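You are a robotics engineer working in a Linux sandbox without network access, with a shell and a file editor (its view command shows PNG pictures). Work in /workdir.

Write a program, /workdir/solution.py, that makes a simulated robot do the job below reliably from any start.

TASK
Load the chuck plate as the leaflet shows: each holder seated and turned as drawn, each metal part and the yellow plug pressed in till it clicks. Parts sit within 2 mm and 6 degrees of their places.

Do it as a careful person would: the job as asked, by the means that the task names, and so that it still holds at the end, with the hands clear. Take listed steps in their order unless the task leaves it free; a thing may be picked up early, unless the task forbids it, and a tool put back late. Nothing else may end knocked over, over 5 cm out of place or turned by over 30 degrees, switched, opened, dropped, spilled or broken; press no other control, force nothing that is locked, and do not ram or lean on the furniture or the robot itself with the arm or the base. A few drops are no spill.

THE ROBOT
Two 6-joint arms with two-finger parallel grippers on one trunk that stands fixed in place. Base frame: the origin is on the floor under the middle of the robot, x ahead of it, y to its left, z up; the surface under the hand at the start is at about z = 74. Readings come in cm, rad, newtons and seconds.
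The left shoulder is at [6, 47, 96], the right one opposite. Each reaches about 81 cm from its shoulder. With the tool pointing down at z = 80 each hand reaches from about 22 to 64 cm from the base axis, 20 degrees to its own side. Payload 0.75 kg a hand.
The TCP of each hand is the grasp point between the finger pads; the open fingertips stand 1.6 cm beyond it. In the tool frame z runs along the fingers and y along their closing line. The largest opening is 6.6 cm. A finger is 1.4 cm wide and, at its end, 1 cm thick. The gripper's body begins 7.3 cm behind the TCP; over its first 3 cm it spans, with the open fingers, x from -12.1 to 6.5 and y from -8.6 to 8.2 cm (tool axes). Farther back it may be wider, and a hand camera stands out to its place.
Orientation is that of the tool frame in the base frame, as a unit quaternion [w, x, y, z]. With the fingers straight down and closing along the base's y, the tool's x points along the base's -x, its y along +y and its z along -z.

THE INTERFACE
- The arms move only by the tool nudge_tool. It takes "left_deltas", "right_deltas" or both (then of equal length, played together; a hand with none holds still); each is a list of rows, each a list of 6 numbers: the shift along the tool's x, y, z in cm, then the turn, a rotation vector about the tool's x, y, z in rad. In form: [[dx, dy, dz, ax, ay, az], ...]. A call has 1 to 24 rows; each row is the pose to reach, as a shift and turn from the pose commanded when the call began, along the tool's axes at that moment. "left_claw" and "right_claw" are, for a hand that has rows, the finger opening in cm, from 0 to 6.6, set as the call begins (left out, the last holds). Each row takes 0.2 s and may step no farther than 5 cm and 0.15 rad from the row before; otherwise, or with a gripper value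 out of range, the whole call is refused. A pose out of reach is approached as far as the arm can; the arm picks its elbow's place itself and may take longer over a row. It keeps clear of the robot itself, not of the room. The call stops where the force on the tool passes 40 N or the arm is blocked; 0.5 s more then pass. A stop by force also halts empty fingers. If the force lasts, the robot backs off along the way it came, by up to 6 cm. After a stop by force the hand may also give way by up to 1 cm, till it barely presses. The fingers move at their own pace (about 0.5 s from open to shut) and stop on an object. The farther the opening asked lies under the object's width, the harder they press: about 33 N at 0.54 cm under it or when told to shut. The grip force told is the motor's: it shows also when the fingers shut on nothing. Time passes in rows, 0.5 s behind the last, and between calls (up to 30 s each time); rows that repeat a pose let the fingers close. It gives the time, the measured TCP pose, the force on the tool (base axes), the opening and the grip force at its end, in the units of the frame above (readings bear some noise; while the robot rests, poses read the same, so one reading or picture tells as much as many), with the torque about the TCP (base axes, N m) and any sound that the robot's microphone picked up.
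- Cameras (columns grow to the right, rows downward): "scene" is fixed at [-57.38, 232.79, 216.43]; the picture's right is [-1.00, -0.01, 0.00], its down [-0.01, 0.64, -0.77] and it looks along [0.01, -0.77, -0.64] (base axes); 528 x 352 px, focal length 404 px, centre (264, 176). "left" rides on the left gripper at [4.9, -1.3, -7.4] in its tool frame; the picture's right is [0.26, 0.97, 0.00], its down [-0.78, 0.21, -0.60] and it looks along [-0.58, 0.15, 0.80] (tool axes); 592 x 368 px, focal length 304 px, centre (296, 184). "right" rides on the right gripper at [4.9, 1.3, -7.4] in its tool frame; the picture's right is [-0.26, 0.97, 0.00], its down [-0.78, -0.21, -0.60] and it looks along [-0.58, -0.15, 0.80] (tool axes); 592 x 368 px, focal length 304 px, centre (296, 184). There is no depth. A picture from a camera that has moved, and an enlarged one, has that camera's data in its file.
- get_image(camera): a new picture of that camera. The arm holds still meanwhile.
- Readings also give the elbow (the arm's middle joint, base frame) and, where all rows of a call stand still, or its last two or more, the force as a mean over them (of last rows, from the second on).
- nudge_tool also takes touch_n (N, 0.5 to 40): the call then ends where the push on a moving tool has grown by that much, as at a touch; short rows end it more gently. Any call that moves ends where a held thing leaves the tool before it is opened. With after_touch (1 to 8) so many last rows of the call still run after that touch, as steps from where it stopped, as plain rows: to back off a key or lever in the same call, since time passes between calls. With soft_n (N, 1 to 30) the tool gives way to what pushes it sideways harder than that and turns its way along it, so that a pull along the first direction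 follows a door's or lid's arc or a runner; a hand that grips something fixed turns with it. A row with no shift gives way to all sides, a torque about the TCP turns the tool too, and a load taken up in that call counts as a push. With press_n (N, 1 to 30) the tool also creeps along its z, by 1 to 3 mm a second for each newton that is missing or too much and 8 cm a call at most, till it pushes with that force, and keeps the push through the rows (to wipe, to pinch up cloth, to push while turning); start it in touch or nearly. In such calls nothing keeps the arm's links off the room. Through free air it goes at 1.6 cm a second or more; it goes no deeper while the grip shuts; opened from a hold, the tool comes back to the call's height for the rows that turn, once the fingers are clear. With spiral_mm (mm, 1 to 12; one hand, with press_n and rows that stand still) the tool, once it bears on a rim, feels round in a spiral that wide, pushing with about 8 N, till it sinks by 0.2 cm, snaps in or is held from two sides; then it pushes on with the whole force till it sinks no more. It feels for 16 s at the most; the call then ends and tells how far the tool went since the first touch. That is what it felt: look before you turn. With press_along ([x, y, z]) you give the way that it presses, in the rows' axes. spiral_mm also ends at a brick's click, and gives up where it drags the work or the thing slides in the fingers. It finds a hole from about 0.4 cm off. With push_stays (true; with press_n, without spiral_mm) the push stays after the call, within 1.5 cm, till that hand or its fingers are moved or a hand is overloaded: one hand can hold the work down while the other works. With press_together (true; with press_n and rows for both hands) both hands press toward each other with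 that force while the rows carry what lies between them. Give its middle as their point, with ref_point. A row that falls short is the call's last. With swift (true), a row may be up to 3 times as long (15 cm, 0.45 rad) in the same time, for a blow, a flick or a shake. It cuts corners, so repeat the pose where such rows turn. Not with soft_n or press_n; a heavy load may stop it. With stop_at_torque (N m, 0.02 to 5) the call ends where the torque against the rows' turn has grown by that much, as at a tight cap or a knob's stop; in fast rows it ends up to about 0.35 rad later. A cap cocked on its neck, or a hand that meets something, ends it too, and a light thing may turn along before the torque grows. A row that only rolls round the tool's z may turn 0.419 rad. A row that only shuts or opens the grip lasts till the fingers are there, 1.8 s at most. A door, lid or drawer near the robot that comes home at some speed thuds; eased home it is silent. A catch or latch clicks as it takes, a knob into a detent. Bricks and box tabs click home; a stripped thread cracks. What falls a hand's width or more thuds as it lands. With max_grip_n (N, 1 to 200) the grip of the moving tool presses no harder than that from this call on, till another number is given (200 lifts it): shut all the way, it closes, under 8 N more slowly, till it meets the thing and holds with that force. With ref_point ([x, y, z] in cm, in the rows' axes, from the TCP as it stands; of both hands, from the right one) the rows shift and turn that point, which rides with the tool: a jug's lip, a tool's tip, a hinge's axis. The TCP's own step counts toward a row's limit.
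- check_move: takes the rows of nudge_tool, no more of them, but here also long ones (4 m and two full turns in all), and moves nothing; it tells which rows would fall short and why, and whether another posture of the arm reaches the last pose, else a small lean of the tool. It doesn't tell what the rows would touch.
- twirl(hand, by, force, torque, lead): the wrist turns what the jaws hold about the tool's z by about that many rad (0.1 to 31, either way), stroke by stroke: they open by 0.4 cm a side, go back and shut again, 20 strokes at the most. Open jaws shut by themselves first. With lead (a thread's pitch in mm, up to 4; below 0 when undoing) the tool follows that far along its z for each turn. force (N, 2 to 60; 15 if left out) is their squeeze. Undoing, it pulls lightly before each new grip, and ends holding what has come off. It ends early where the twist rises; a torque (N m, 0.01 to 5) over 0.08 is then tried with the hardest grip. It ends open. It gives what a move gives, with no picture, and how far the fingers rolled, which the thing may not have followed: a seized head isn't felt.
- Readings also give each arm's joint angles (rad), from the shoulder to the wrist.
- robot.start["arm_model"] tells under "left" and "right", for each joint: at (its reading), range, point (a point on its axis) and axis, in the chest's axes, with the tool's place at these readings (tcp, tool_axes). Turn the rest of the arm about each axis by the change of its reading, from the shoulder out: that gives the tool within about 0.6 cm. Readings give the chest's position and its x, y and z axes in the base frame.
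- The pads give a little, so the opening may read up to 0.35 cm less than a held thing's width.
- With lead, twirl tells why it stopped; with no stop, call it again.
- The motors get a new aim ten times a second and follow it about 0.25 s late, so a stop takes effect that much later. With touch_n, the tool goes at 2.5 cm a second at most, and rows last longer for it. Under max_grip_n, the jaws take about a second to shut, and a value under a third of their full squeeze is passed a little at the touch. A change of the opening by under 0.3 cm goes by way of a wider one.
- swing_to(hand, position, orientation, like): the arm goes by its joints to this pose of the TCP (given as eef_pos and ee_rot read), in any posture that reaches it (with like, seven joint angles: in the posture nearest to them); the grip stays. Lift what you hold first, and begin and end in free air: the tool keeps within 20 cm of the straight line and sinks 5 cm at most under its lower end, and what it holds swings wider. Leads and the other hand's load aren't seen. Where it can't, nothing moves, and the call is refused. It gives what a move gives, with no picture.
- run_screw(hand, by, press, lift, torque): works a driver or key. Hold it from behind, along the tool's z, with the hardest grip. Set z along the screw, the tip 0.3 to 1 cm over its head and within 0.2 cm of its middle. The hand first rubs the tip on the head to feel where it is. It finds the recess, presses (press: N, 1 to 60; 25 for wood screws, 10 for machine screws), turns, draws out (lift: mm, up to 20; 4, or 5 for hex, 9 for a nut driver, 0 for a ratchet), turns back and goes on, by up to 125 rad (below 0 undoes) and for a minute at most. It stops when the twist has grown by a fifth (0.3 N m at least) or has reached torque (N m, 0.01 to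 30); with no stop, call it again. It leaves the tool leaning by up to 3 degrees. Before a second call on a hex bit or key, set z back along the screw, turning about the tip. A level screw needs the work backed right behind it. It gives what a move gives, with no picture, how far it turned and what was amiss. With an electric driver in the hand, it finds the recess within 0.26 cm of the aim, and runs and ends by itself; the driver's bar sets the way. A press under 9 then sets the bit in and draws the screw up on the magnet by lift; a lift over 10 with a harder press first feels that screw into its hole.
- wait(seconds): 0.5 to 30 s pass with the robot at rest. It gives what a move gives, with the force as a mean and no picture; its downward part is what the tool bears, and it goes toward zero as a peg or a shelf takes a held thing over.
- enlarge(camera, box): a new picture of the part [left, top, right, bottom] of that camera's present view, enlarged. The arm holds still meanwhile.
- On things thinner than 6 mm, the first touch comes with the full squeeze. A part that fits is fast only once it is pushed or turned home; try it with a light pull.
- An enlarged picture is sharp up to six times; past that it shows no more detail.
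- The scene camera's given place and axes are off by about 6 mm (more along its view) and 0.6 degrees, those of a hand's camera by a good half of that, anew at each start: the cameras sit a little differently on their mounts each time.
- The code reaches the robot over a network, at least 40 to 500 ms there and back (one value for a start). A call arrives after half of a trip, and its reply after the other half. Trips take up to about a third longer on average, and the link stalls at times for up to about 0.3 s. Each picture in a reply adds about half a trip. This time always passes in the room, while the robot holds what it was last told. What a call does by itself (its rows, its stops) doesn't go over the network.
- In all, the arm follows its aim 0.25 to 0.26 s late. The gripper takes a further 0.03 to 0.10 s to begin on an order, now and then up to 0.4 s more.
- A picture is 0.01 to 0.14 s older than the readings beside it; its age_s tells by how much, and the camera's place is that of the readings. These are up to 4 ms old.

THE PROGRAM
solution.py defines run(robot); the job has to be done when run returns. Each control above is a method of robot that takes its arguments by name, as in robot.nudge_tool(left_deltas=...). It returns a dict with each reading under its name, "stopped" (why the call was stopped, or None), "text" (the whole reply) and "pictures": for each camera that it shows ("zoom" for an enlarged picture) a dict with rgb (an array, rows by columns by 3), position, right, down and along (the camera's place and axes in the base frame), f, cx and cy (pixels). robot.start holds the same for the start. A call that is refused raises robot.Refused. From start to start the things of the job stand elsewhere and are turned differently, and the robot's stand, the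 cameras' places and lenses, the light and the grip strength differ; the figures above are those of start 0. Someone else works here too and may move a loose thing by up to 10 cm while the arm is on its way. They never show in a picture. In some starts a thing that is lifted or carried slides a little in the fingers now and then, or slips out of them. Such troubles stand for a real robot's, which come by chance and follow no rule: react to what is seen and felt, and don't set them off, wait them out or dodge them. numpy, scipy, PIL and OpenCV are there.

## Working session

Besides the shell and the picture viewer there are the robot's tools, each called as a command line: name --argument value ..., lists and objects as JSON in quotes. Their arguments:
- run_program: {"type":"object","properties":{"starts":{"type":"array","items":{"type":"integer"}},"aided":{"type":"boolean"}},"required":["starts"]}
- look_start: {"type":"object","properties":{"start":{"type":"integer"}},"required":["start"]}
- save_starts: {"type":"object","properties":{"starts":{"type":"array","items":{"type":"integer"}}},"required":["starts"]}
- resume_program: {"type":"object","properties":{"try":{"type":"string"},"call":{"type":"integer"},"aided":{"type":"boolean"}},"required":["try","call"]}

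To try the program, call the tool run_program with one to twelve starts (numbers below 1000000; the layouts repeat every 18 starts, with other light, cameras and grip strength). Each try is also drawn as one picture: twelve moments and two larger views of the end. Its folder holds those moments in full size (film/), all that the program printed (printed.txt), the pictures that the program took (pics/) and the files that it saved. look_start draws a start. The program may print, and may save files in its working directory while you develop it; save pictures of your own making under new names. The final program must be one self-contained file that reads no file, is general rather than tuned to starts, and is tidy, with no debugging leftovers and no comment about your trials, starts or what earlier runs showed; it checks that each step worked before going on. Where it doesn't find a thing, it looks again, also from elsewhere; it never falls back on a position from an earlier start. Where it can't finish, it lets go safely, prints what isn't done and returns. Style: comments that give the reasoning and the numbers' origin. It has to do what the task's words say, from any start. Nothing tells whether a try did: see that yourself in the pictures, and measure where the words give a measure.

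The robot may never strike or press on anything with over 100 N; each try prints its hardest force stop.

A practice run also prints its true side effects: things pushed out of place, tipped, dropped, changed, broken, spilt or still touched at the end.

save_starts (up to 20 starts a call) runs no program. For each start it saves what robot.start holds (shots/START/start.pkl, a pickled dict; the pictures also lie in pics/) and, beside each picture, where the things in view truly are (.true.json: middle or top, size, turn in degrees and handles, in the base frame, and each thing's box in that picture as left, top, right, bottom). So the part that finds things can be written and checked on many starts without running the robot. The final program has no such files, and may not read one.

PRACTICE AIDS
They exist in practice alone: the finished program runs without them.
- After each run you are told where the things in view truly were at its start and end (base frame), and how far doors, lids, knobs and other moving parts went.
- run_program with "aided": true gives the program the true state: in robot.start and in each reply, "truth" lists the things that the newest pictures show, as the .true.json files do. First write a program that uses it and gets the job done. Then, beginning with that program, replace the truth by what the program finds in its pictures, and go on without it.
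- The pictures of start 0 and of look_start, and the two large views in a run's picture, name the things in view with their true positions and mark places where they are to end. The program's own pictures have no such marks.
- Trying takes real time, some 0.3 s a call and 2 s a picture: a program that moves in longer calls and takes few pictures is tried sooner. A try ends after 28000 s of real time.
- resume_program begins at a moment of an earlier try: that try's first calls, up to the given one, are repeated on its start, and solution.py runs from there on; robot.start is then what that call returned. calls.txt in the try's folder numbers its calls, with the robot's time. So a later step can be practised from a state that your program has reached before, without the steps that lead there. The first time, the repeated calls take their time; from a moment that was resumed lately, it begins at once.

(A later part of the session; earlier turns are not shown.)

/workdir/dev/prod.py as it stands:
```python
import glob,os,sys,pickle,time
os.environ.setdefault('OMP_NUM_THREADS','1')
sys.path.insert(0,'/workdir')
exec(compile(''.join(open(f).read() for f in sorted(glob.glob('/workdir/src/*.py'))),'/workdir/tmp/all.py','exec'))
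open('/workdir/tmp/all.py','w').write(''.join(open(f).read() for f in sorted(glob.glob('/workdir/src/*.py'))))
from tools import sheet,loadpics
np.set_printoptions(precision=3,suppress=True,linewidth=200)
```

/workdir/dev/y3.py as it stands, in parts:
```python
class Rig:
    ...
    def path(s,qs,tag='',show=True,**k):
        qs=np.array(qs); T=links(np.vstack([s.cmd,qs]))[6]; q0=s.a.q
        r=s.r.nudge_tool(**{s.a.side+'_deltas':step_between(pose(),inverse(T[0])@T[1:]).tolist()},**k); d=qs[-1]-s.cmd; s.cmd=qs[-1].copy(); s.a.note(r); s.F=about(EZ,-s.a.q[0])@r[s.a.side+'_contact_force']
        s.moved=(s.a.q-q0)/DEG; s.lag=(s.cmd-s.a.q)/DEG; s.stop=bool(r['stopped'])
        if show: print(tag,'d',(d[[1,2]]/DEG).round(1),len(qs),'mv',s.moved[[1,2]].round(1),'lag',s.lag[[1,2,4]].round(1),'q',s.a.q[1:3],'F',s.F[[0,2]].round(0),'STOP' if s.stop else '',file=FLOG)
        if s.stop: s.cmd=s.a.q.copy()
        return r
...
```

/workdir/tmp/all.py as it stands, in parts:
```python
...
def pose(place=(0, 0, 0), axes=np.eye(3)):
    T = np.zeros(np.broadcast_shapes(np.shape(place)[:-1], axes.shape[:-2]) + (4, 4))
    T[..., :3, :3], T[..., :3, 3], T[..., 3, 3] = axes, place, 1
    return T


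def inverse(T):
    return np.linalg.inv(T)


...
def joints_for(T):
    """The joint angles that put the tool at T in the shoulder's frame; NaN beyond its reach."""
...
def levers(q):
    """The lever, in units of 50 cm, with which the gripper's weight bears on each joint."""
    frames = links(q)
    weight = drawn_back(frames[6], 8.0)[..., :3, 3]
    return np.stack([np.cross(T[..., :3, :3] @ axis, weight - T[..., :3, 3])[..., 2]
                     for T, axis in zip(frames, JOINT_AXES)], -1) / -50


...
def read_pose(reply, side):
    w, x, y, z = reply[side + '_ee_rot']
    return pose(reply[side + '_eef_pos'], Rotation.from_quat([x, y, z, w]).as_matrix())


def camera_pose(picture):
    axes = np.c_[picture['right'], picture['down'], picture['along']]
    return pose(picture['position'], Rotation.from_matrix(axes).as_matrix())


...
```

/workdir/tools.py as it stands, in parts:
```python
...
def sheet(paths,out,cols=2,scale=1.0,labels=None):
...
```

```bash
cd /workdir; tail -14 runs/019_start1/trace.txt | cut -c1-260; grep -n "^#5[5-9]" runs/019_start1/trace.txt | cut -c1-200; python3 - <<'E'
import sys; sys.path.insert(0,'/workdir/dev')
from prod import *
import json,glob
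print(open('runs/019_start1/calls.txt').read()[-200:])
f=sorted(glob.glob('runs/019_start1/pics/*right.json'))
st=pickle.load(open('shots/1/start.pkl','rb'))
seat=inverse(read_pose(st,'right'))@camera_pose(st['pictures']['right'])
for x in f[-5:]:
    d=json.load(open(x)); T=camera_pose(d)@inverse(seat); q=joints_for(inverse(pose([6,-47,96.]))@T); print(x[-15:],T[:3,3],q,levers(q)[1])
print(st['arm_model']['right']['range'])
E
```

```text
#75 tool err [0.03 -0.12 -6.49|0.4 0.1 0.1]
#77 reg right 0 0.91 118.71 [0.00 0.01 -0.03|-0.1 0.0 -0.0]
#77 refit dovetail punch 0 0.95 23.07 [0.01 0.00 -0.04|0.5 0.2 0.5]
#77 tool err [0.04 -0.06 -3.39|-0.8 -0.5 0.4]
#79 reg right 0 0.74 50.73 [0.01 -0.02 0.03|-0.0 -0.1 -0.1]
#79 refit dovetail punch 0 0.99 24.44 [-0.02 -0.02 0.09|-0.2 0.9 -0.2]
#79 tool err [-0.16 -0.21 0.41|-0.5 0.3 -0.3]
#81 closed 4.89
#82   nudge {} t297 F [3.0, 2.9, -1.7] w 4.89 stopped in row 11 (right hand): the force on the tool passed its limit at 40 N (the readings are from after the stop); the commanded pose is now the measured one
#82 lifted 4.89 [ 2.93  2.96 -1.72]
#83 refit dovetail punch 0 0.98 26.54 [-0.04 0.03 -0.00|0.1 0.0 -0.1]
#83 reg right 0 0.91 66.59 [-0.00 -0.01 -0.02|0.0 -0.1 0.0]
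#83 in hand [0.02 0.04 -0.03|0.1 0.1 0.0]
#84   nudge {} t299 F [-7.4, -8.0, 0.3] w 4.89 stopped in row 8 (right hand): the force on the tool passed its limit at 40 N (the readings are from after the stop); the commanded pose is now the measured one
13:#56 closed 2.55
14:#57 lifted 2.55 [  6.34   4.3  -13.64]
15:#58 refit brass comb 0 0.94 47.08 [-0.13 -0.10 0.06|-1.7 0.3 -0.3]
16:#58 reg right 0 1.00 16.59 [0.02 -0.01 0.04|0.0 -0.0 -0.0]
17:#58 in hand [-0.42 0.07 -1.75|0.7 -1.4 0.5]
18:#59 CHECKPOINT comb
289.6 s nudge_tool
143 289.7 s get_image
144 291.8 s nudge_tool
145 291.9 s get_image
146 292.8 s nudge_tool
147 294.1 s nudge_tool
148 296.8 s nudge_tool
149 296.9 s get_image
150 299.2 s nudge_tool

/168_right.json [ 52.092 -21.386  84.709] [0.489 0.716 1.197 0.052 1.215 0.768] 1.052241437356218
/172_right.json [46.416 -6.638 86.334] [0.744 0.746 1.099 0.129 1.125 2.545] 1.11378008833315
/174_right.json [46.722 -6.157 83.272] [0.752 0.801 1.101 0.117 1.061 2.552] 1.1240868474805137
/176_right.json [46.769 -5.676 79.603] [0.752 0.873 1.094 0.14  1.001 2.526] 1.1319582082821966
/180_right.json [46.108 -6.342 80.891] [0.748 0.878 1.032 0.138 1.141 2.542] 1.1261100548359377
[[-3.05433, 3.05433], [-1.81514, 1.22173], [0.0, 0.0], [0.03491, 3.10669], [-3.05433, 3.05433], [-1.8326, 2.19911], [-3.05433, 3.05433]]
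```

```bash
cd /workdir; sed -n 1,13p runs/019_start1/trace.txt | cut -c1-200
python3 - <<'E'
from tools import *
import glob
sheet(sorted(glob.glob('runs/019_start1/v05*.jpg'))[:4],'tmp/a.png',scale=.8)
E
```

```text
WEIGH empty up [ 2.33 -0.12 -5.  ] down [0.04 0.13 4.33] mean [ 1.18  0.   -0.33] lag [ 0.23  1.49 -0.51 -0.29  0.01 -0.07]
#48 PICK brass comb right 2.55 lean 0.56
#50 reg right 0 0.92 23.67 [-0.01 -0.18 -0.06|-0.2 0.1 -0.0]
#50 reg right 2 1.00 25.38 [0.19 -0.18 0.25|0.2 -0.0 -0.0]
#50 refit brass comb 0 0.94 40.03 [-0.06 0.06 0.18|0.3 0.2 -0.6]
#50 tool err [0.16 -0.37 -4.20|1.2 1.3 -0.3]
#52 reg right 0 1.00 19.05 [0.01 0.00 0.08|0.0 0.0 0.0]
#52 refit brass comb 0 0.90 49.59 [0.00 -0.00 -0.08|-0.2 0.4 -0.1]
#52 tool err [0.19 -0.24 -2.16|0.7 0.4 0.1]
#54 reg right 0 0.96 9.99 [-0.01 -0.01 0.01|-0.0 0.0 -0.0]
#54 refit brass comb 0 0.94 52.52 [-0.00 0.01 -0.02|-0.1 0.1 -0.2]
#54 tool err [0.25 -0.18 1.44|1.1 1.0 -0.0]
#56 closed 2.55
```

View /workdir/tmp/a.png

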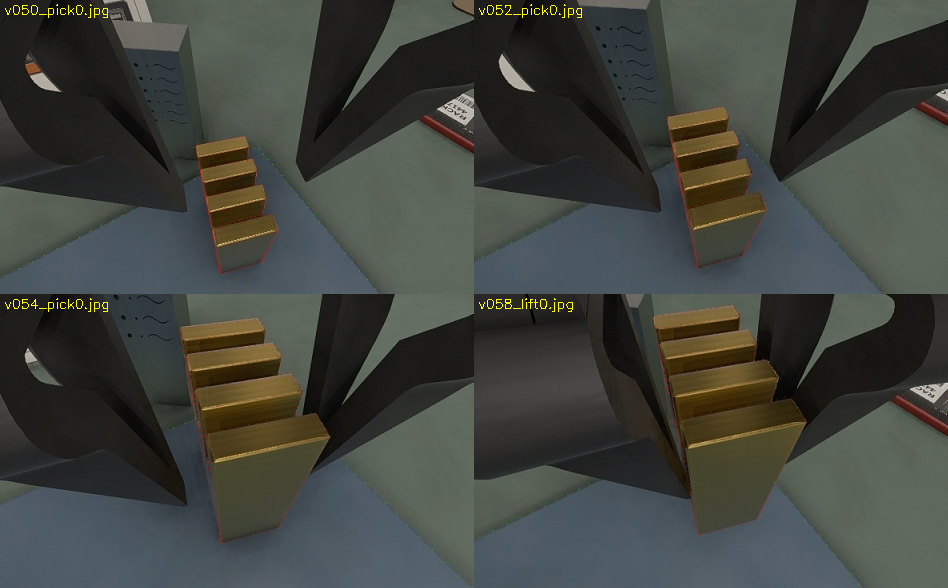

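```bash
cd /workdir; ls; wc -l src/*.py dev/*.py
```

```text
build.sh
dev
pics
runs
shots
solution.py
src
start0
tmp
tools.py
    81 src/a_geom.py
   318 src/b_shapes.py
   231 src/c_arm.py
   214 src/d_vision.py
   209 src/e_search.py
   281 src/f_cell.py
   156 src/g_plan.py
   235 dev/b_shapes_param.py
    13 dev/d1.py
    21 dev/d2.py
    18 dev/d3.py
    27 dev/data.py
    16 dev/e1.py
    16 dev/e2.py
    22 dev/e3.py
    17 dev/f1.py
    16 dev/fr.py
    58 dev/kin0.py
     9 dev/lay.py
    37 dev/lib0.py
    43 dev/log.py
    55 dev/m2.py
    30 dev/m3.py
    32 dev/m_static.py
    18 dev/m_static2.py
   133 dev/meas.py
    28 dev/p1.py
    24 dev/p2.py
    31 dev/p3.py
    37 dev/p4.py
     7 dev/prod.py
     9 dev/v0.py
     7 dev/v1.py
    13 dev/v2.py
    29 dev/x1.py
    31 dev/x2.py
    19 dev/x3.py
    12 dev/x4.py
    36 dev/y0.py
    16 dev/y1.py
    21 dev/y2.py
    11 dev/y3.py
  2637 total
```

```bash
cd /workdir; cat src/a_geom.py src/b_shapes.py
```

```text
import itertools

import cv2
import numpy as np
from scipy.spatial import ConvexHull
from scipy.spatial.transform import Rotation

# ----------------------------------------------------------------------------------------------
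# Poses.  A pose is a 4 x 4 matrix, or a stack of them; lengths are in cm and angles in rad.
# ----------------------------------------------------------------------------------------------

EX, EY, EZ = np.eye(3)
DEG = np.pi / 180


def norm(v):
    return np.linalg.norm(v, axis=-1)


def unit(v):
    return v / np.maximum(norm(v), 1e-9)[..., None]


def turn(vector):
    vector = np.array(vector, float)
    return Rotation.from_rotvec(vector.reshape(-1, 3)).as_matrix().reshape(vector.shape + (3,))


def about(axis, angle):
    """Rodrigues' formula, for one axis and any number of angles."""
    cross, angle = np.cross(np.eye(3), axis), np.asarray(angle)[..., None, None]
    return np.eye(3) + np.sin(angle) * cross + (1 - np.cos(angle)) * (cross @ cross)


def turn_of(matrix):
    return Rotation.from_matrix(matrix.reshape(-1, 3, 3)).as_rotvec().reshape(matrix.shape[:-1])


def pose(place=(0, 0, 0), axes=np.eye(3)):
    T = np.zeros(np.broadcast_shapes(np.shape(place)[:-1], axes.shape[:-2]) + (4, 4))
    T[..., :3, :3], T[..., :3, 3], T[..., 3, 3] = axes, place, 1
    return T


def inverse(T):
    return np.linalg.inv(T)


def carry(T, points):
    """Points of a frame as they lie in the outer one: one set for each pose of a stack."""
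    return points @ np.swapaxes(T[..., :3, :3], -1, -2) + (
        T[..., None, :3, 3] if np.ndim(points) > 1 else T[..., :3, 3])


def stepped(T, step):
    """T shifted by step[:3] and turned about its own origin by step[3:], in the outer axes."""
    return pose(T[..., :3, 3] + step[..., :3], turn(step[..., 3:]) @ T[..., :3, :3])


def step_between(A, B):
    """The step for which stepped(A, step) is B."""
    return np.concatenate([B[..., :3, 3] - A[..., :3, 3],
                           turn_of(B[..., :3, :3] @ np.swapaxes(A[..., :3, :3], -1, -2))], -1)


def raised(T, height):
    return pose(np.multiply.outer(height, EZ)) @ T


def drawn_back(T, length):
    """A tool's pose, drawn back along its fingers."""
    return T @ pose(np.multiply.outer(length, -EZ))


def doubt(shift, degrees, axes=np.eye(3)):
    """The covariance of a step, from its standard deviations along and about the given axes."""
    scale = np.kron(np.eye(2), axes) * np.r_[np.broadcast_to(shift, 3),
                                             np.broadcast_to(degrees, 3) * DEG]
    return scale @ scale.T


# ----------------------------------------------------------------------------------------------
# Shapes.  The kit's sizes were measured in enlarged pictures, with the plate (37 x 11.6 cm) as
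# the scale.  Where the things stand is found anew in every run.
# ----------------------------------------------------------------------------------------------

def box(x, y, z):
    """Corners of a box.  Each side is a pair (from, to), or a half width."""
    spans = [(-s, s) if np.isscalar(s) else s for s in (x, y, z)]
    return np.array(list(itertools.product(*spans)), float)


def ring(radius, z, count=24):
    angle = np.arange(count) * 2 * np.pi / count
    return np.c_[radius * np.cos(angle), radius * np.sin(angle), np.full(count, float(z))]


def octagon(x, y, cut, heights):
    """Corners of an upright block with half widths x and y whose corners are cut off."""
    return np.vstack([box(x, y - cut, heights), box(x - cut, y, heights)])


def half_turned(points):
    return [points, points * [-1, -1, 1]]


def quarter_turned(points):
    return [points @ about(EZ, k * np.pi / 2) for k in range(4)]


def creases(corners):
    """The edges of a convex solid: their ends, and the normals of the faces that meet there."""
    hull = ConvexHull(corners)
    for k, neighbours in enumerate(hull.neighbors):
        for m in neighbours[neighbours > k]:
            one, other = hull.equations[[k, m], :3]
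            if one @ other < 0.9999:
                yield *corners[np.intersect1d(hull.simplices[k], hull.simplices[m])], one, other


def skin(corner_sets, spacing):
    """Points along the edges and across the faces of convex solids, for tests of clearance."""
    points = []
    for corners in corner_sets:
        for triangle in corners[ConvexHull(corners).simplices]:
            n = int(norm(triangle - np.roll(triangle, 1, 0)).max() / spacing * 3) + 1
            shares = [(i, j, n - i - j) for i in range(n + 1) for j in range(n + 1 - i)]
            points.append(np.array(shares) @ triangle / n)
    points = np.vstack(points)
    # Of all points in one cell of a grid, the one farthest from the middle stands out most.
    points = points[np.argsort(-norm(points - points.mean(0)))]
    kept = np.unique(np.floor(points / spacing), axis=0, return_index=True)[1]
    return np.unique(np.vstack([points[kept], *corner_sets]), axis=0)


class Solids:
    """Convex solids, each held as the planes that bound it."""

    def __init__(self, corner_sets):
        self.corners = [np.asarray(c, float) for c in corner_sets]
        self.planes = [np.unique(ConvexHull(c).equations.round(5), axis=0).astype(np.float32)
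                       for c in self.corners]
        self.low = np.array([c.min(0) for c in self.corners])
        self.high = np.array([c.max(0) for c in self.corners])

    def entry(self, eye, points, swell=-0.03):
        """At what share of the way from the eye to each point a solid is met; 1 if none is.

        The solids are shrunk a little unless told otherwise, so that none hides its own edges.
        """
        rays = (points - eye).astype(np.float32)
        middles, radii = (self.low + self.high) / 2 - eye, norm(self.high - self.low) / 2 + swell
        near = (middles ** 2).sum(1) - np.maximum(unit(rays) @ middles.T, 0) ** 2 < radii ** 2
        share = np.ones(len(points), np.float32)
        for k in np.nonzero(near.any(0))[0]:
            some, planes = np.nonzero(near[:, k])[0], self.planes[k]
            slope = planes[:, :3] @ rays[some].T + 1e-9
            cut = (swell - planes[:, :3] @ eye - planes[:, 3])[:, None] / slope
            enter = np.where(slope < 0, cut, 0).max(0, initial=0)
            leave = np.where(slope > 0, cut, 1).min(0, initial=1)
            share[some] = np.minimum(share[some], np.where(enter < leave, enter, 1))
        return share

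    def gaps(self, points, within):
        """Each point's distance from the solids (a lower bound; below 0 inside), up to `within`."""
        flat = np.ascontiguousarray(points.reshape(-1, 3).T, np.float32)
        gaps = np.full(flat.shape[1], within, np.float32)

        def inside(among, low, high):
            return np.nonzero(((among > low[:, None] - within)
                               & (among < high[:, None] + within)).all(0))[0]

        near = inside(flat, self.low.min(0), self.high.max(0))
        flat = flat[:, near]
        for planes, low, high in zip(self.planes, self.low, self.high) if len(near) else ():
            some = inside(flat, low, high)
            gaps[near[some]] = np.minimum(gaps[near[some]],
                                          (planes[:, :3] @ flat[:, some] + planes[:, 3:]).max(0))
        return gaps.reshape(points.shape[:-1])


class Shape:
    """The edges that a thing shows in a picture, and the solids that hide what lies behind it.

    Each edge point keeps its direction and the normals of the two faces that meet there.  An
    edge between two facets of a round body shows only as the body's outline.
    """

    def __init__(self, spacing):
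        self.spacing = spacing
        self.rows, self.pieces, self.sketches = [], [], {}

    def edge(self, a, b, one, other, piece=-1):
        length = norm(b - a)
        count = max(1, round(min(length / self.spacing, 12 + length / 0.8)))
        for share in (np.arange(count) + 0.5) / count:
            self.rows.append(np.r_[a + share * (b - a), (b - a) / length, one, other,
                                   length / count, piece])

    def mark(self, loop, normal):
        """An outline drawn on a face, such as a screw's head or the rim of a hole."""
        for a, b in zip(loop, np.roll(loop, 1, axis=0)):
            self.edge(a, b, normal, normal)

    def disc(self, middle, normal, radius, count):
        across = unit(np.cross(normal, [0.3, 0.5, 0.7]))
        axes = np.c_[across, np.cross(normal, across), normal]
        # The polygon's sides are sampled in their middles, which are to lie on the circle.
        self.mark(ring(radius / np.cos(np.pi / count), 0, count) @ axes.T + middle, normal)

    def solid(self, corners):
        for a, b, one, other in creases(corners):
            self.edge(a, b, one, other, len(self.pieces))
        self.pieces.append(corners)

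    def lathe(self, *profile):
        """A convex round piece about the z axis, from pairs of radius and height."""
        self.solid(np.vstack([ring(radius, z) for radius, z in profile]))

    def finish(self):
        self.solids, rows = Solids(self.pieces), np.array(self.rows)
        for k, planes in enumerate(self.solids.planes):
            # No edge shows inside another piece, nor where two pieces join in one flat face.
            heights = rows[:, :3] @ planes[:, :3].T + planes[:, 3]
            flush = np.maximum(rows[:, 6:9] @ planes[:, :3].T, rows[:, 9:12] @ planes[:, :3].T)
            seam = ((heights > -0.01) & (flush > 0.999)).any(1) & (heights.max(1) < 0.01)
            rows = rows[~(seam | (heights.max(1) < -0.01)) | np.isin(rows[:, 13], (k, -1))]
        self.points, self.tangents, self.one, self.other = np.split(rows[:, :12], 4, axis=1)
        self.lengths = rows[:, 12]
        self.outline_only = ((self.one * self.other).sum(1) > 0.9) & (rows[:, 13] >= 0)
        self.corners = np.vstack(self.pieces)
        return self

    def showing(self, eye):
        """The numbers of the edge points that the thing itself does not hide from the eye."""
        rays = eye - self.points
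        one, other = (rays * self.one).sum(1) > 0, (rays * self.other).sum(1) > 0
        some = np.nonzero(np.where(self.outline_only, one != other, one | other))[0]
        return some[self.solids.entry(eye, self.points[some]) >= 1]

    def sketch(self, eyes, count):
        """For each eye, a count of evenly spread edge points that show, and the length each
        stands for.  Searches ask often, so they are kept, in steps of about ten degrees.
        """
        keys = [(count, *way) for way in np.round(unit(eyes) * 6).tolist()]
        for key in set(keys) - self.sketches.keys():
            way = unit(np.array(key[1:]) + 0.01)
            some = self.showing(way * norm(eyes[0]))
            lengths = np.cumsum(self.lengths[some] * norm(np.cross(self.tangents[some], way)))
            picked = np.searchsorted(lengths, (np.arange(count) + 0.5) / count * lengths[-1])
            self.sketches[key] = some[picked], lengths[-1] / count
        return map(np.array, zip(*map(self.sketches.get, keys)))


# All poses are kept in the board's frame: its origin lies on the board under the plate's middle,
# x points away from the orange strip, y from chuck 4 to chuck 1, and z up.
BOARD_X, BOARD_Y, TABLE_Z = (-8.7, 21.3), (-32.0, 28.0), -1.0
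CHUCKS = {number: np.array([0.8, 22.5 - 9.0 * number, 5.2]) for number in (1, 2, 3, 4)}
RACK_HOLES = [np.array([15.8, y, 4.8]) for y in (4.5, 13.5, 22.5)]


def board_shape():
    """Rounded edges are drawn along the middle of the rounding, up to 0.5 mm inside the faces."""
    shape = Shape(0.35)
    shape.solid(box(BOARD_X, BOARD_Y, (TABLE_Z, 0)))
    shape.solid(octagon(5.78, 18.48, 0.55, (0, 1.56)))                          # plate
    shape.mark(box((-5.42, -3.21), 17.5, (1.6, 1.6))[[0, 2, 6, 4]], EZ)         # orange strip
    prism = np.vstack([box((1.87, 2.79), 0.244, (0, 0.28)), box((1.87, 2.79), 0.1, (0, 0.556))])
    for top in CHUCKS.values():
        shape.solid(octagon(3.47, 3.47, 0.46, (-3.64, -0.01)) + top)
        shape.disc(top, EZ, 1.09, 20)
        shape.disc(top - 0.02 * EZ, EZ, 0.99, 20)
        for corners, screw in zip(quarter_turned(prism), quarter_turned(np.array([2.9, 1.35, 0]))):
            shape.solid(corners + top)
            shape.disc(screw + top, EZ, 0.23, 8)
    shape.solid(box((12.83, 18.77), (0.53, 26.47), (0, 4.75)))                  # rack
    shape.solid(box((-2.17, 2.77), (-29.47, -24.53), (0, 2.15)))                # the plug's stand
    for hole in RACK_HOLES + [np.array([0.3, -27.0, 2.2])]:
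        shape.disc(hole - 0.04 * EZ, EZ, 1.05, 16)
    return shape.finish()


def leaflet_shape():
    """An A3 board that leans back; the origin lies under the middle of its lower edge."""
    shape = Shape(1.0)
    shape.solid(np.vstack([box((0, 0.4), 21, (0, 0)), box((13.4, 13.8), 21, (26.5, 26.5))]))
    return shape.finish()


# The loose things have their origin in the middle of their outer box and z up as they are fitted.
# Their x is the way across the holder's slot, y the way along it.

def holder_shape():
    shape = Shape(0.22)
    shape.solid(box(2.48, 2.48, (0.12, 2.6)))
    for jaw, cheek in zip(half_turned(box((1.33, 2.48), 2.48, (2.6, 4.98))),
                          half_turned(box(2.0, (2.48, 2.8), (1.24, 3.76)))):
        shape.solid(jaw)
        shape.solid(cheek)
    for side in (-1, 1):
        shape.edge(*box((2.48 * side,) * 2, 2.48, (2.6, 2.6))[[0, 2]], side * EX, side * EX)
        for other in (-1, 1):
            for radius in (0.375, 0.19):                                        # brass rings
                shape.disc(np.array([2.53 * side, 1.3 * other, 3.95]), side * EX, radius, 10)
            shape.disc(np.array([1.2 * other, 2.83 * side, 1.93]), side * EY, 0.28, 8)
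    for feet in (box((1.72, 2.48), (1.72, 2.48), (-0.56, 0.12)),
                 box((1.86, 2.48), (0.31, 0.95), (-0.42, 0.12)),
                 box((1.86, 2.48), (-0.95, -0.31), (-0.42, 0.12))):
        for foot in quarter_turned(feet):
            shape.solid(foot)
    shape.lathe((0.79, 0.12), (0.79, -1.86))                                    # spigot
    shape.lathe((0.51, -1.86), (0.51, -2.65))
    shape.lathe((0.85, -2.65), (0.85, -3.2), (0.41, -4.08))
    shape.lathe((0.41, -4.08), (0.6, -4.65), (0.46, -5.0))
    return shape.finish()


PART_X, PART_Y = 1.275, 2.45                                  # half sizes, the same for all three
SLIT_DOTS = np.array([[0, 0, 4.12 - 0.885 * row] for row in range(6)])


def slit_block_shape():
    shape = Shape(0.22)
    shape.solid(box(PART_X, PART_Y, 5.1))
    return shape.finish()


def comb_shape():
    shape = Shape(0.22)
    shape.solid(box(PART_X, PART_Y, (-3.3, 1.3)))
    for y in np.linspace(-1, 1, 4) * (PART_Y - 0.35):
        shape.solid(box(PART_X, (y - 0.35, y + 0.35), (1.3, 3.3)))
    return shape.finish()


def punch_shape():
    shape = Shape(0.22)
    shape.solid(box(PART_X, PART_Y, (-3.8, 0.98)))
    shape.solid(box(PART_X, 0.8, (0.98, 1.85)))
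    shape.solid(np.vstack([box(PART_X, 0.8, (1.85, 1.85)), box(PART_X, 1.6, (3.8, 3.8))]))
    return shape.finish()


def plug_shape():
    shape = Shape(0.22)
    shape.lathe((1.11, 0), (1.11, 1.9), (1.01, 2.0))
    shape.lathe((1.51, -0.32), (1.51, 0))
    shape.lathe((0.89, -2.0), (0.89, -0.32))
    return shape.finish()


def yellow(colour):
    red, green, blue = colour
    return 0.95 * green < red < 1.6 * green and blue < 0.68 * green


def grey(colour):
    return np.ptp(colour) < 10 + 0.3 * max(colour)


def black(colour):
    return grey(colour) and max(colour) < 70


PAD = 0.9                   # the middle of the finger pads lies this far beyond the TCP


class Kind:
    """A kind of loose thing, and the grasps on it: poses of the tool in the thing's frame.

    The pads meet on the thing's axis at `height`: near the centre of its mass, yet so high that
    the fingertips stay clear of whatever it is fitted into.  They close across `widths`, which are
    evenly spread round half a turn, and the fingers may lean about their closing line.
    """

    def __init__(self, name, count, shape, coloured, height, widths):
        self.name, self.count, self.shape, self.coloured = name, count, shape, coloured
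        self.skin, self.foot = skin(shape.pieces, 1.0), -shape.corners[:, 2].min()
        sides, leans = np.arange(2 * len(widths)), np.arange(-160, 161, 10) * DEG
        axes = about(EZ, (sides / len(widths) + 0.5) * np.pi)[:, None] @ about(EY, np.pi + leans)
        self.grasps = drawn_back(pose(height * EZ, axes.reshape(-1, 3, 3)), PAD)
        self.widths = np.repeat(widths * 2, len(leans))
        self.drawbacks = np.float32(0.3) * (self.widths > 5.5)


HOLDER = Kind('holder', 3, holder_shape(), grey, 2.2, [4.96, 5.6])
SLIT_BLOCK = Kind('slit block', 1, slit_block_shape(), grey, 0.8, [2 * PART_X, 2 * PART_Y])
COMB = Kind('brass comb', 1, comb_shape(), yellow, 0.6, [2 * PART_X, 2 * PART_Y])
PUNCH = Kind('dovetail punch', 1, punch_shape(), black, 0.1, [2 * PART_X, 2 * PART_Y])
PLUG = Kind('plug', 1, plug_shape(), yellow, 1.5, [2.22] * 6)
KINDS = PLUG, COMB, PUNCH, HOLDER, SLIT_BLOCK       # those easiest to tell come first


class Body:
    """A shape at a pose."""

    def __init__(self, shape, at, kind=None):
        self.shape, self.pose, self.kind = shape, at, kind
```

```bash
cd /workdir; cat src/c_arm.py
```

```text
# ----------------------------------------------------------------------------------------------
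# The arms.  Link lengths and joint ranges are those of robot.start["arm_model"]; the third of
# its seven joints is fixed and left out.  The wrist is kept bent one way, so that each pose has
# one posture and no move passes the straight wrist, where the forearm would spin.
# ----------------------------------------------------------------------------------------------

UPPER_ARM, FOREARM, HAND = np.array([5.96, 0, 30.0]), 30.0, 19.97
JOINT_AXES = np.array([EZ, EY, EY, EZ, EY, EZ])
# The ranges less about 8 degrees for the errors of the readings, with the elbow never stretched.
JOINTS_LOW = np.array([-2.0, -1.6, 0.5, -2.4, 0.3, -2.9])
JOINTS_HIGH = np.array([2.0, 1.1, 2.7, 2.4, 2.05, 2.9])
OPEN = 6.6
BOARD_HEIGHT = 75.0         # the task's table height of 74, and the board's thickness


def links(q):
    """The frames of the six joints and of the tool, in the shoulder's frame."""
    frames, T = [], pose()
    for k, reach in enumerate((0 * EZ, 0 * EZ, UPPER_ARM, 0 * EZ, FOREARM * EZ, 0 * EZ)):
        T = T @ pose(reach, about(JOINT_AXES[k], q[..., k]))
        frames.append(T)
    return frames + [T @ pose(HAND * EZ)]


def joints_for(T):
    """The joint angles that put the tool at T in the shoulder's frame; NaN beyond its reach."""
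    wrist = T[..., :3, 3] - HAND * T[..., :3, 2]
    upper, kink = norm(UPPER_ARM), np.arctan2(UPPER_ARM[0], UPPER_ARM[2])
    bend = (norm(wrist) ** 2 - upper ** 2 - FOREARM ** 2) / (2 * upper * FOREARM)
    elbow = np.arccos(np.clip(bend, -1, 1))
    swing = np.arctan2(wrist[..., 1], wrist[..., 0])
    lean = (np.arctan2(norm(wrist[..., :2]), wrist[..., 2])
            - np.arctan2(FOREARM * np.sin(elbow), upper + FOREARM * np.cos(elbow)))
    M = about(EY, -lean - elbow) @ about(EZ, -swing) @ T[..., :3, :3]
    q = np.stack([swing, lean - kink, elbow + kink, np.arctan2(M[..., 1, 2], M[..., 0, 2]),
                  np.arccos(np.clip(M[..., 2, 2], -1, 1)),
                  np.arctan2(M[..., 2, 1], -M[..., 2, 0])], -1)
    return np.where(np.abs(bend)[..., None] <= 1, q, np.nan)


def leeway(q):
    """How far, in rad, a posture is from the nearest limit; below 0 beyond it or out of reach."""
    return np.nan_to_num(np.minimum(q - JOINTS_LOW, JOINTS_HIGH - q).min(-1), nan=-1)


def levers(q):
    """The lever, in units of 50 cm, with which the gripper's weight bears on each joint."""
    frames = links(q)
    weight = drawn_back(frames[6], 8.0)[..., :3, 3]
    return np.stack([np.cross(T[..., :3, :3] @ axis, weight - T[..., :3, 3])[..., 2]
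                     for T, axis in zip(frames, JOINT_AXES)], -1) / -50


def friction_band(q):
    """How far each joint trails its command when it moves slowly; the shoulder's grows with load."""
    return ([0.19, 0, 0.4, 0.22, 0.25, 0.18] + [0, 0.85, 0, 0, 0, 0] * np.abs(levers(q))) * DEG


# The gripper in the tool's frame, as the task gives it and as the other hand's camera shows it.
# A finger's y counts from its pad.
FINGER = [np.vstack([box((-0.4, 0.7), (0, 0.3), (1.65, 1.65)), box((-0.8, 0.9), (0, 1), (0.6, 0.6)),
                     box((-2.1, 1.7), (0.4, 2.5), (-3, -3))]),
          np.vstack([box((-2.1, 1.7), (0.4, 2.5), (-3, -3)), box(2.8, (0.6, 2.6), (-4.4, -4.4)),
                     box(2.2, (0.6, 2.6), (-7.3, -7.3))])]
PALM = [box(3.0, 8.6, (-10.0, -7.3)), box((-12.1, -4), 2.8, (-14.0, -9.0)),
        box((3, 6.5), 2.6, (-9.6, -6.9)), box((-4.5, 3), 3.5, (-22.0, -10.0))]
FINGER_SOLIDS, PALM_SOLIDS = Solids(FINGER), Solids(PALM)
FOREARM_SOLIDS = Solids([box(3.5, 4.0, (-3.0, FOREARM + 3))])
FINGER_SKIN, PALM_SKIN = skin(FINGER, 1.0), skin(PALM, 2.0)
FOREARM_SKIN = skin(FOREARM_SOLIDS.corners, 5.0)


def finger_frames(opening):
    """The second finger is the first one's mirror image."""
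    return [np.diag([1.0, side, 1, 1]) @ pose(EY * opening / 2) for side in (1, -1)]


def read_pose(reply, side):
    w, x, y, z = reply[side + '_ee_rot']
    return pose(reply[side + '_eef_pos'], Rotation.from_quat([x, y, z, w]).as_matrix())


def camera_pose(picture):
    axes = np.c_[picture['right'], picture['down'], picture['along']]
    return pose(picture['position'], Rotation.from_matrix(axes).as_matrix())


class Arm:
    """One arm, and what has been learnt about where its readings are wrong.

    The tool truly lies millimetres and degrees from where it is read.  Each picture of the board
    tells where the camera truly is, and a Kalman filter puts that down to five causes, six
    numbers each: the shoulder's place against the board, an offset of each joint, its sag under
    the hand's weight, its play (which is forgotten as the joint moves on), and the camera's seat.
    """

    SHOULDER, OFFSET, SAG, PLAY, SEAT = (slice(6 * k, 6 * k + 6) for k in range(5))
    PLAY_SIZE = 0.15 * DEG

    def __init__(self, robot, side):
        start = robot.start
        self.robot, self.side = robot, side
        self.shoulder = pose(np.add(start['chest position'], start['arm_model'][side]['point'][1]))
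        self.seat = inverse(read_pose(start, side)) @ camera_pose(start['pictures'][side])
        self.guess = pose(-BOARD_HEIGHT * EZ)       # of the base frame's pose in the board's
        self.load, self.held = None, None           # the thing held, and its pose before the camera
        self.taught = False
        self.errors = np.zeros(30)
        # The task gives the errors' sizes: 2 to 6 degrees at the tool, 3.5 mm and 0.35 degrees at
        # the camera's seat.  Shoulder and elbow move the tool by millimetres, so they err less.
        self.spread = np.diag(np.r_[2, 2, 0.3, np.array([0.15, 0.15, 3, 1, 1, 1, 2, 2, 3]) * DEG,
                                    np.array([0, 1, 1, 3, 3, 0]) * DEG + 1e-4, [self.PLAY_SIZE] * 6,
                                    [0.3] * 3, [0.3 * DEG] * 3] ** 2)
        self.q, self.lead = None, np.zeros(6)
        self.note(start)

    def note(self, reply):
        self.opening = reply[self.side + '_gripper_width']
        self.force = self.guess[:3, :3] @ reply[self.side + '_contact_force']
        self.note_pose(read_pose(reply, self.side))

    def note_pose(self, read):
        q = joints_for(inverse(self.shoulder) @ read)
        if self.q is not None:
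            self.forget_play(np.exp(-np.abs(q - self.q) / 0.3))
            self.lead = np.clip(self.lead - (q - self.q), -friction_band(q), friction_band(q))
        self.q, self.read = q, read

    def forget_play(self, kept):
        keep = np.ones(30)
        keep[self.PLAY] = kept
        self.errors = keep * self.errors
        self.spread = np.outer(keep, keep) * self.spread + np.diag(1 - keep ** 2) * self.PLAY_SIZE ** 2

    def mount(self, errors=None):
        """The shoulder's frame in the board's."""
        errors = self.errors if errors is None else errors
        return stepped(self.guess @ self.shoulder, errors[..., self.SHOULDER])

    @property
    def base(self):
        return self.mount() @ inverse(self.shoulder)

    def joint_errors(self, q, errors):
        return errors[..., self.OFFSET] + errors[..., self.PLAY] + errors[..., self.SAG] * levers(q)

    @property
    def posture(self):
        """The true joint angles.  All planning is done in these."""
        return self.q + self.joint_errors(self.q, self.errors)

    @property
    def tool(self):
        return self.tool_at(self.posture)

    @property
    def eye(self):
        """The camera's pose in the tool's frame."""
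        return stepped(self.seat, self.errors[self.SEAT])

    @property
    def in_hand(self):
        return self.eye @ self.held

    def tool_at(self, posture):
        return self.mount() @ links(posture)[6]

    def posture_for(self, T):
        return joints_for(inverse(self.mount()) @ T)

    def camera_model(self):
        """The camera's pose, and how it changes with each of the errors."""
        errors = self.errors + np.vstack([np.zeros(30), 1e-4 * np.eye(30)])
        cameras = (self.mount(errors) @ links(self.q + self.joint_errors(self.q, errors))[6]
                   @ stepped(self.seat, errors[:, self.SEAT]))
        return cameras[0], step_between(cameras[0], cameras[1:]).T / 1e-4

    def camera(self):
        """Where the camera is expected, and the covariance of that."""
        camera, slope = self.camera_model()
        return camera, slope @ self.spread @ slope.T

    def learn(self, camera, covariance):
        before, self.taught = self.errors, True
        for _ in range(3):                  # degrees of error are too much for one linear step
            expected, slope = self.camera_model()
            gain = self.spread @ slope.T @ inverse(slope @ self.spread @ slope.T + covariance)
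            self.errors = before + gain @ (step_between(expected, camera)
                                           + slope @ (self.errors - before))
        self.spread = self.spread - gain @ slope @ self.spread
        self.spread = (self.spread + self.spread.T) / 2

    def fingers(self):
        return [(FINGER_SOLIDS, self.tool @ frame) for frame in finger_frames(self.opening)]

    def parts(self, posture=None):
        """The solids of the hand and the forearm, each with its pose."""
        frames = [self.mount() @ T for T in links(self.posture if posture is None else posture)]
        return [(PALM_SOLIDS, frames[6]), (FOREARM_SOLIDS, frames[2])] + [
            (FINGER_SOLIDS, frames[6] @ frame) for frame in finger_frames(self.opening)]

    def skin(self, postures, opening):
        """Points on the fingers, and on the rest of the arm, for each of the postures."""
        frames = [self.mount() @ T for T in links(postures)]
        fingers = np.vstack([carry(frame, FINGER_SKIN) for frame in finger_frames(opening)])
        return carry(frames[6], fingers), np.concatenate(
            [carry(frames[6], PALM_SKIN), carry(frames[2], FOREARM_SKIN)], -2)

    def nudge(self, postures, rest=0, claw=None, **options):
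        """Passes through the postures, one a row, and stands for `rest` rows at the end.

        A joint starts to move only once its command leads it by its band of friction, so each row
        leads in the way that the joint is to go.  The rows count from the pose as read plus the
        lead that is still in the joints.  Whatever else the arm trails by is thus made up for in
        the next move, and no stop can put command and program out of step for long.
        """
        wanted = postures - self.joint_errors(postures, self.errors)
        ways = np.diff(np.vstack([self.q, wanted]), axis=0)
        leads = friction_band(wanted) * np.tanh(ways / (0.06 * DEG))
        commands = np.vstack([self.q + self.lead, wanted + leads] + [wanted[-1] + leads[-1]] * rest)
        tools = links(commands)[6]
        rows = step_between(pose(), inverse(tools[0]) @ tools[1:])
        options[self.side + '_deltas'] = rows.round(4).tolist()
        if claw is not None:
            options[self.side + '_claw'] = float(claw)
        reply = self.robot.nudge_tool(**options)
        self.lead += commands[-1] - commands[0]
        self.note(reply)
        return reply
```

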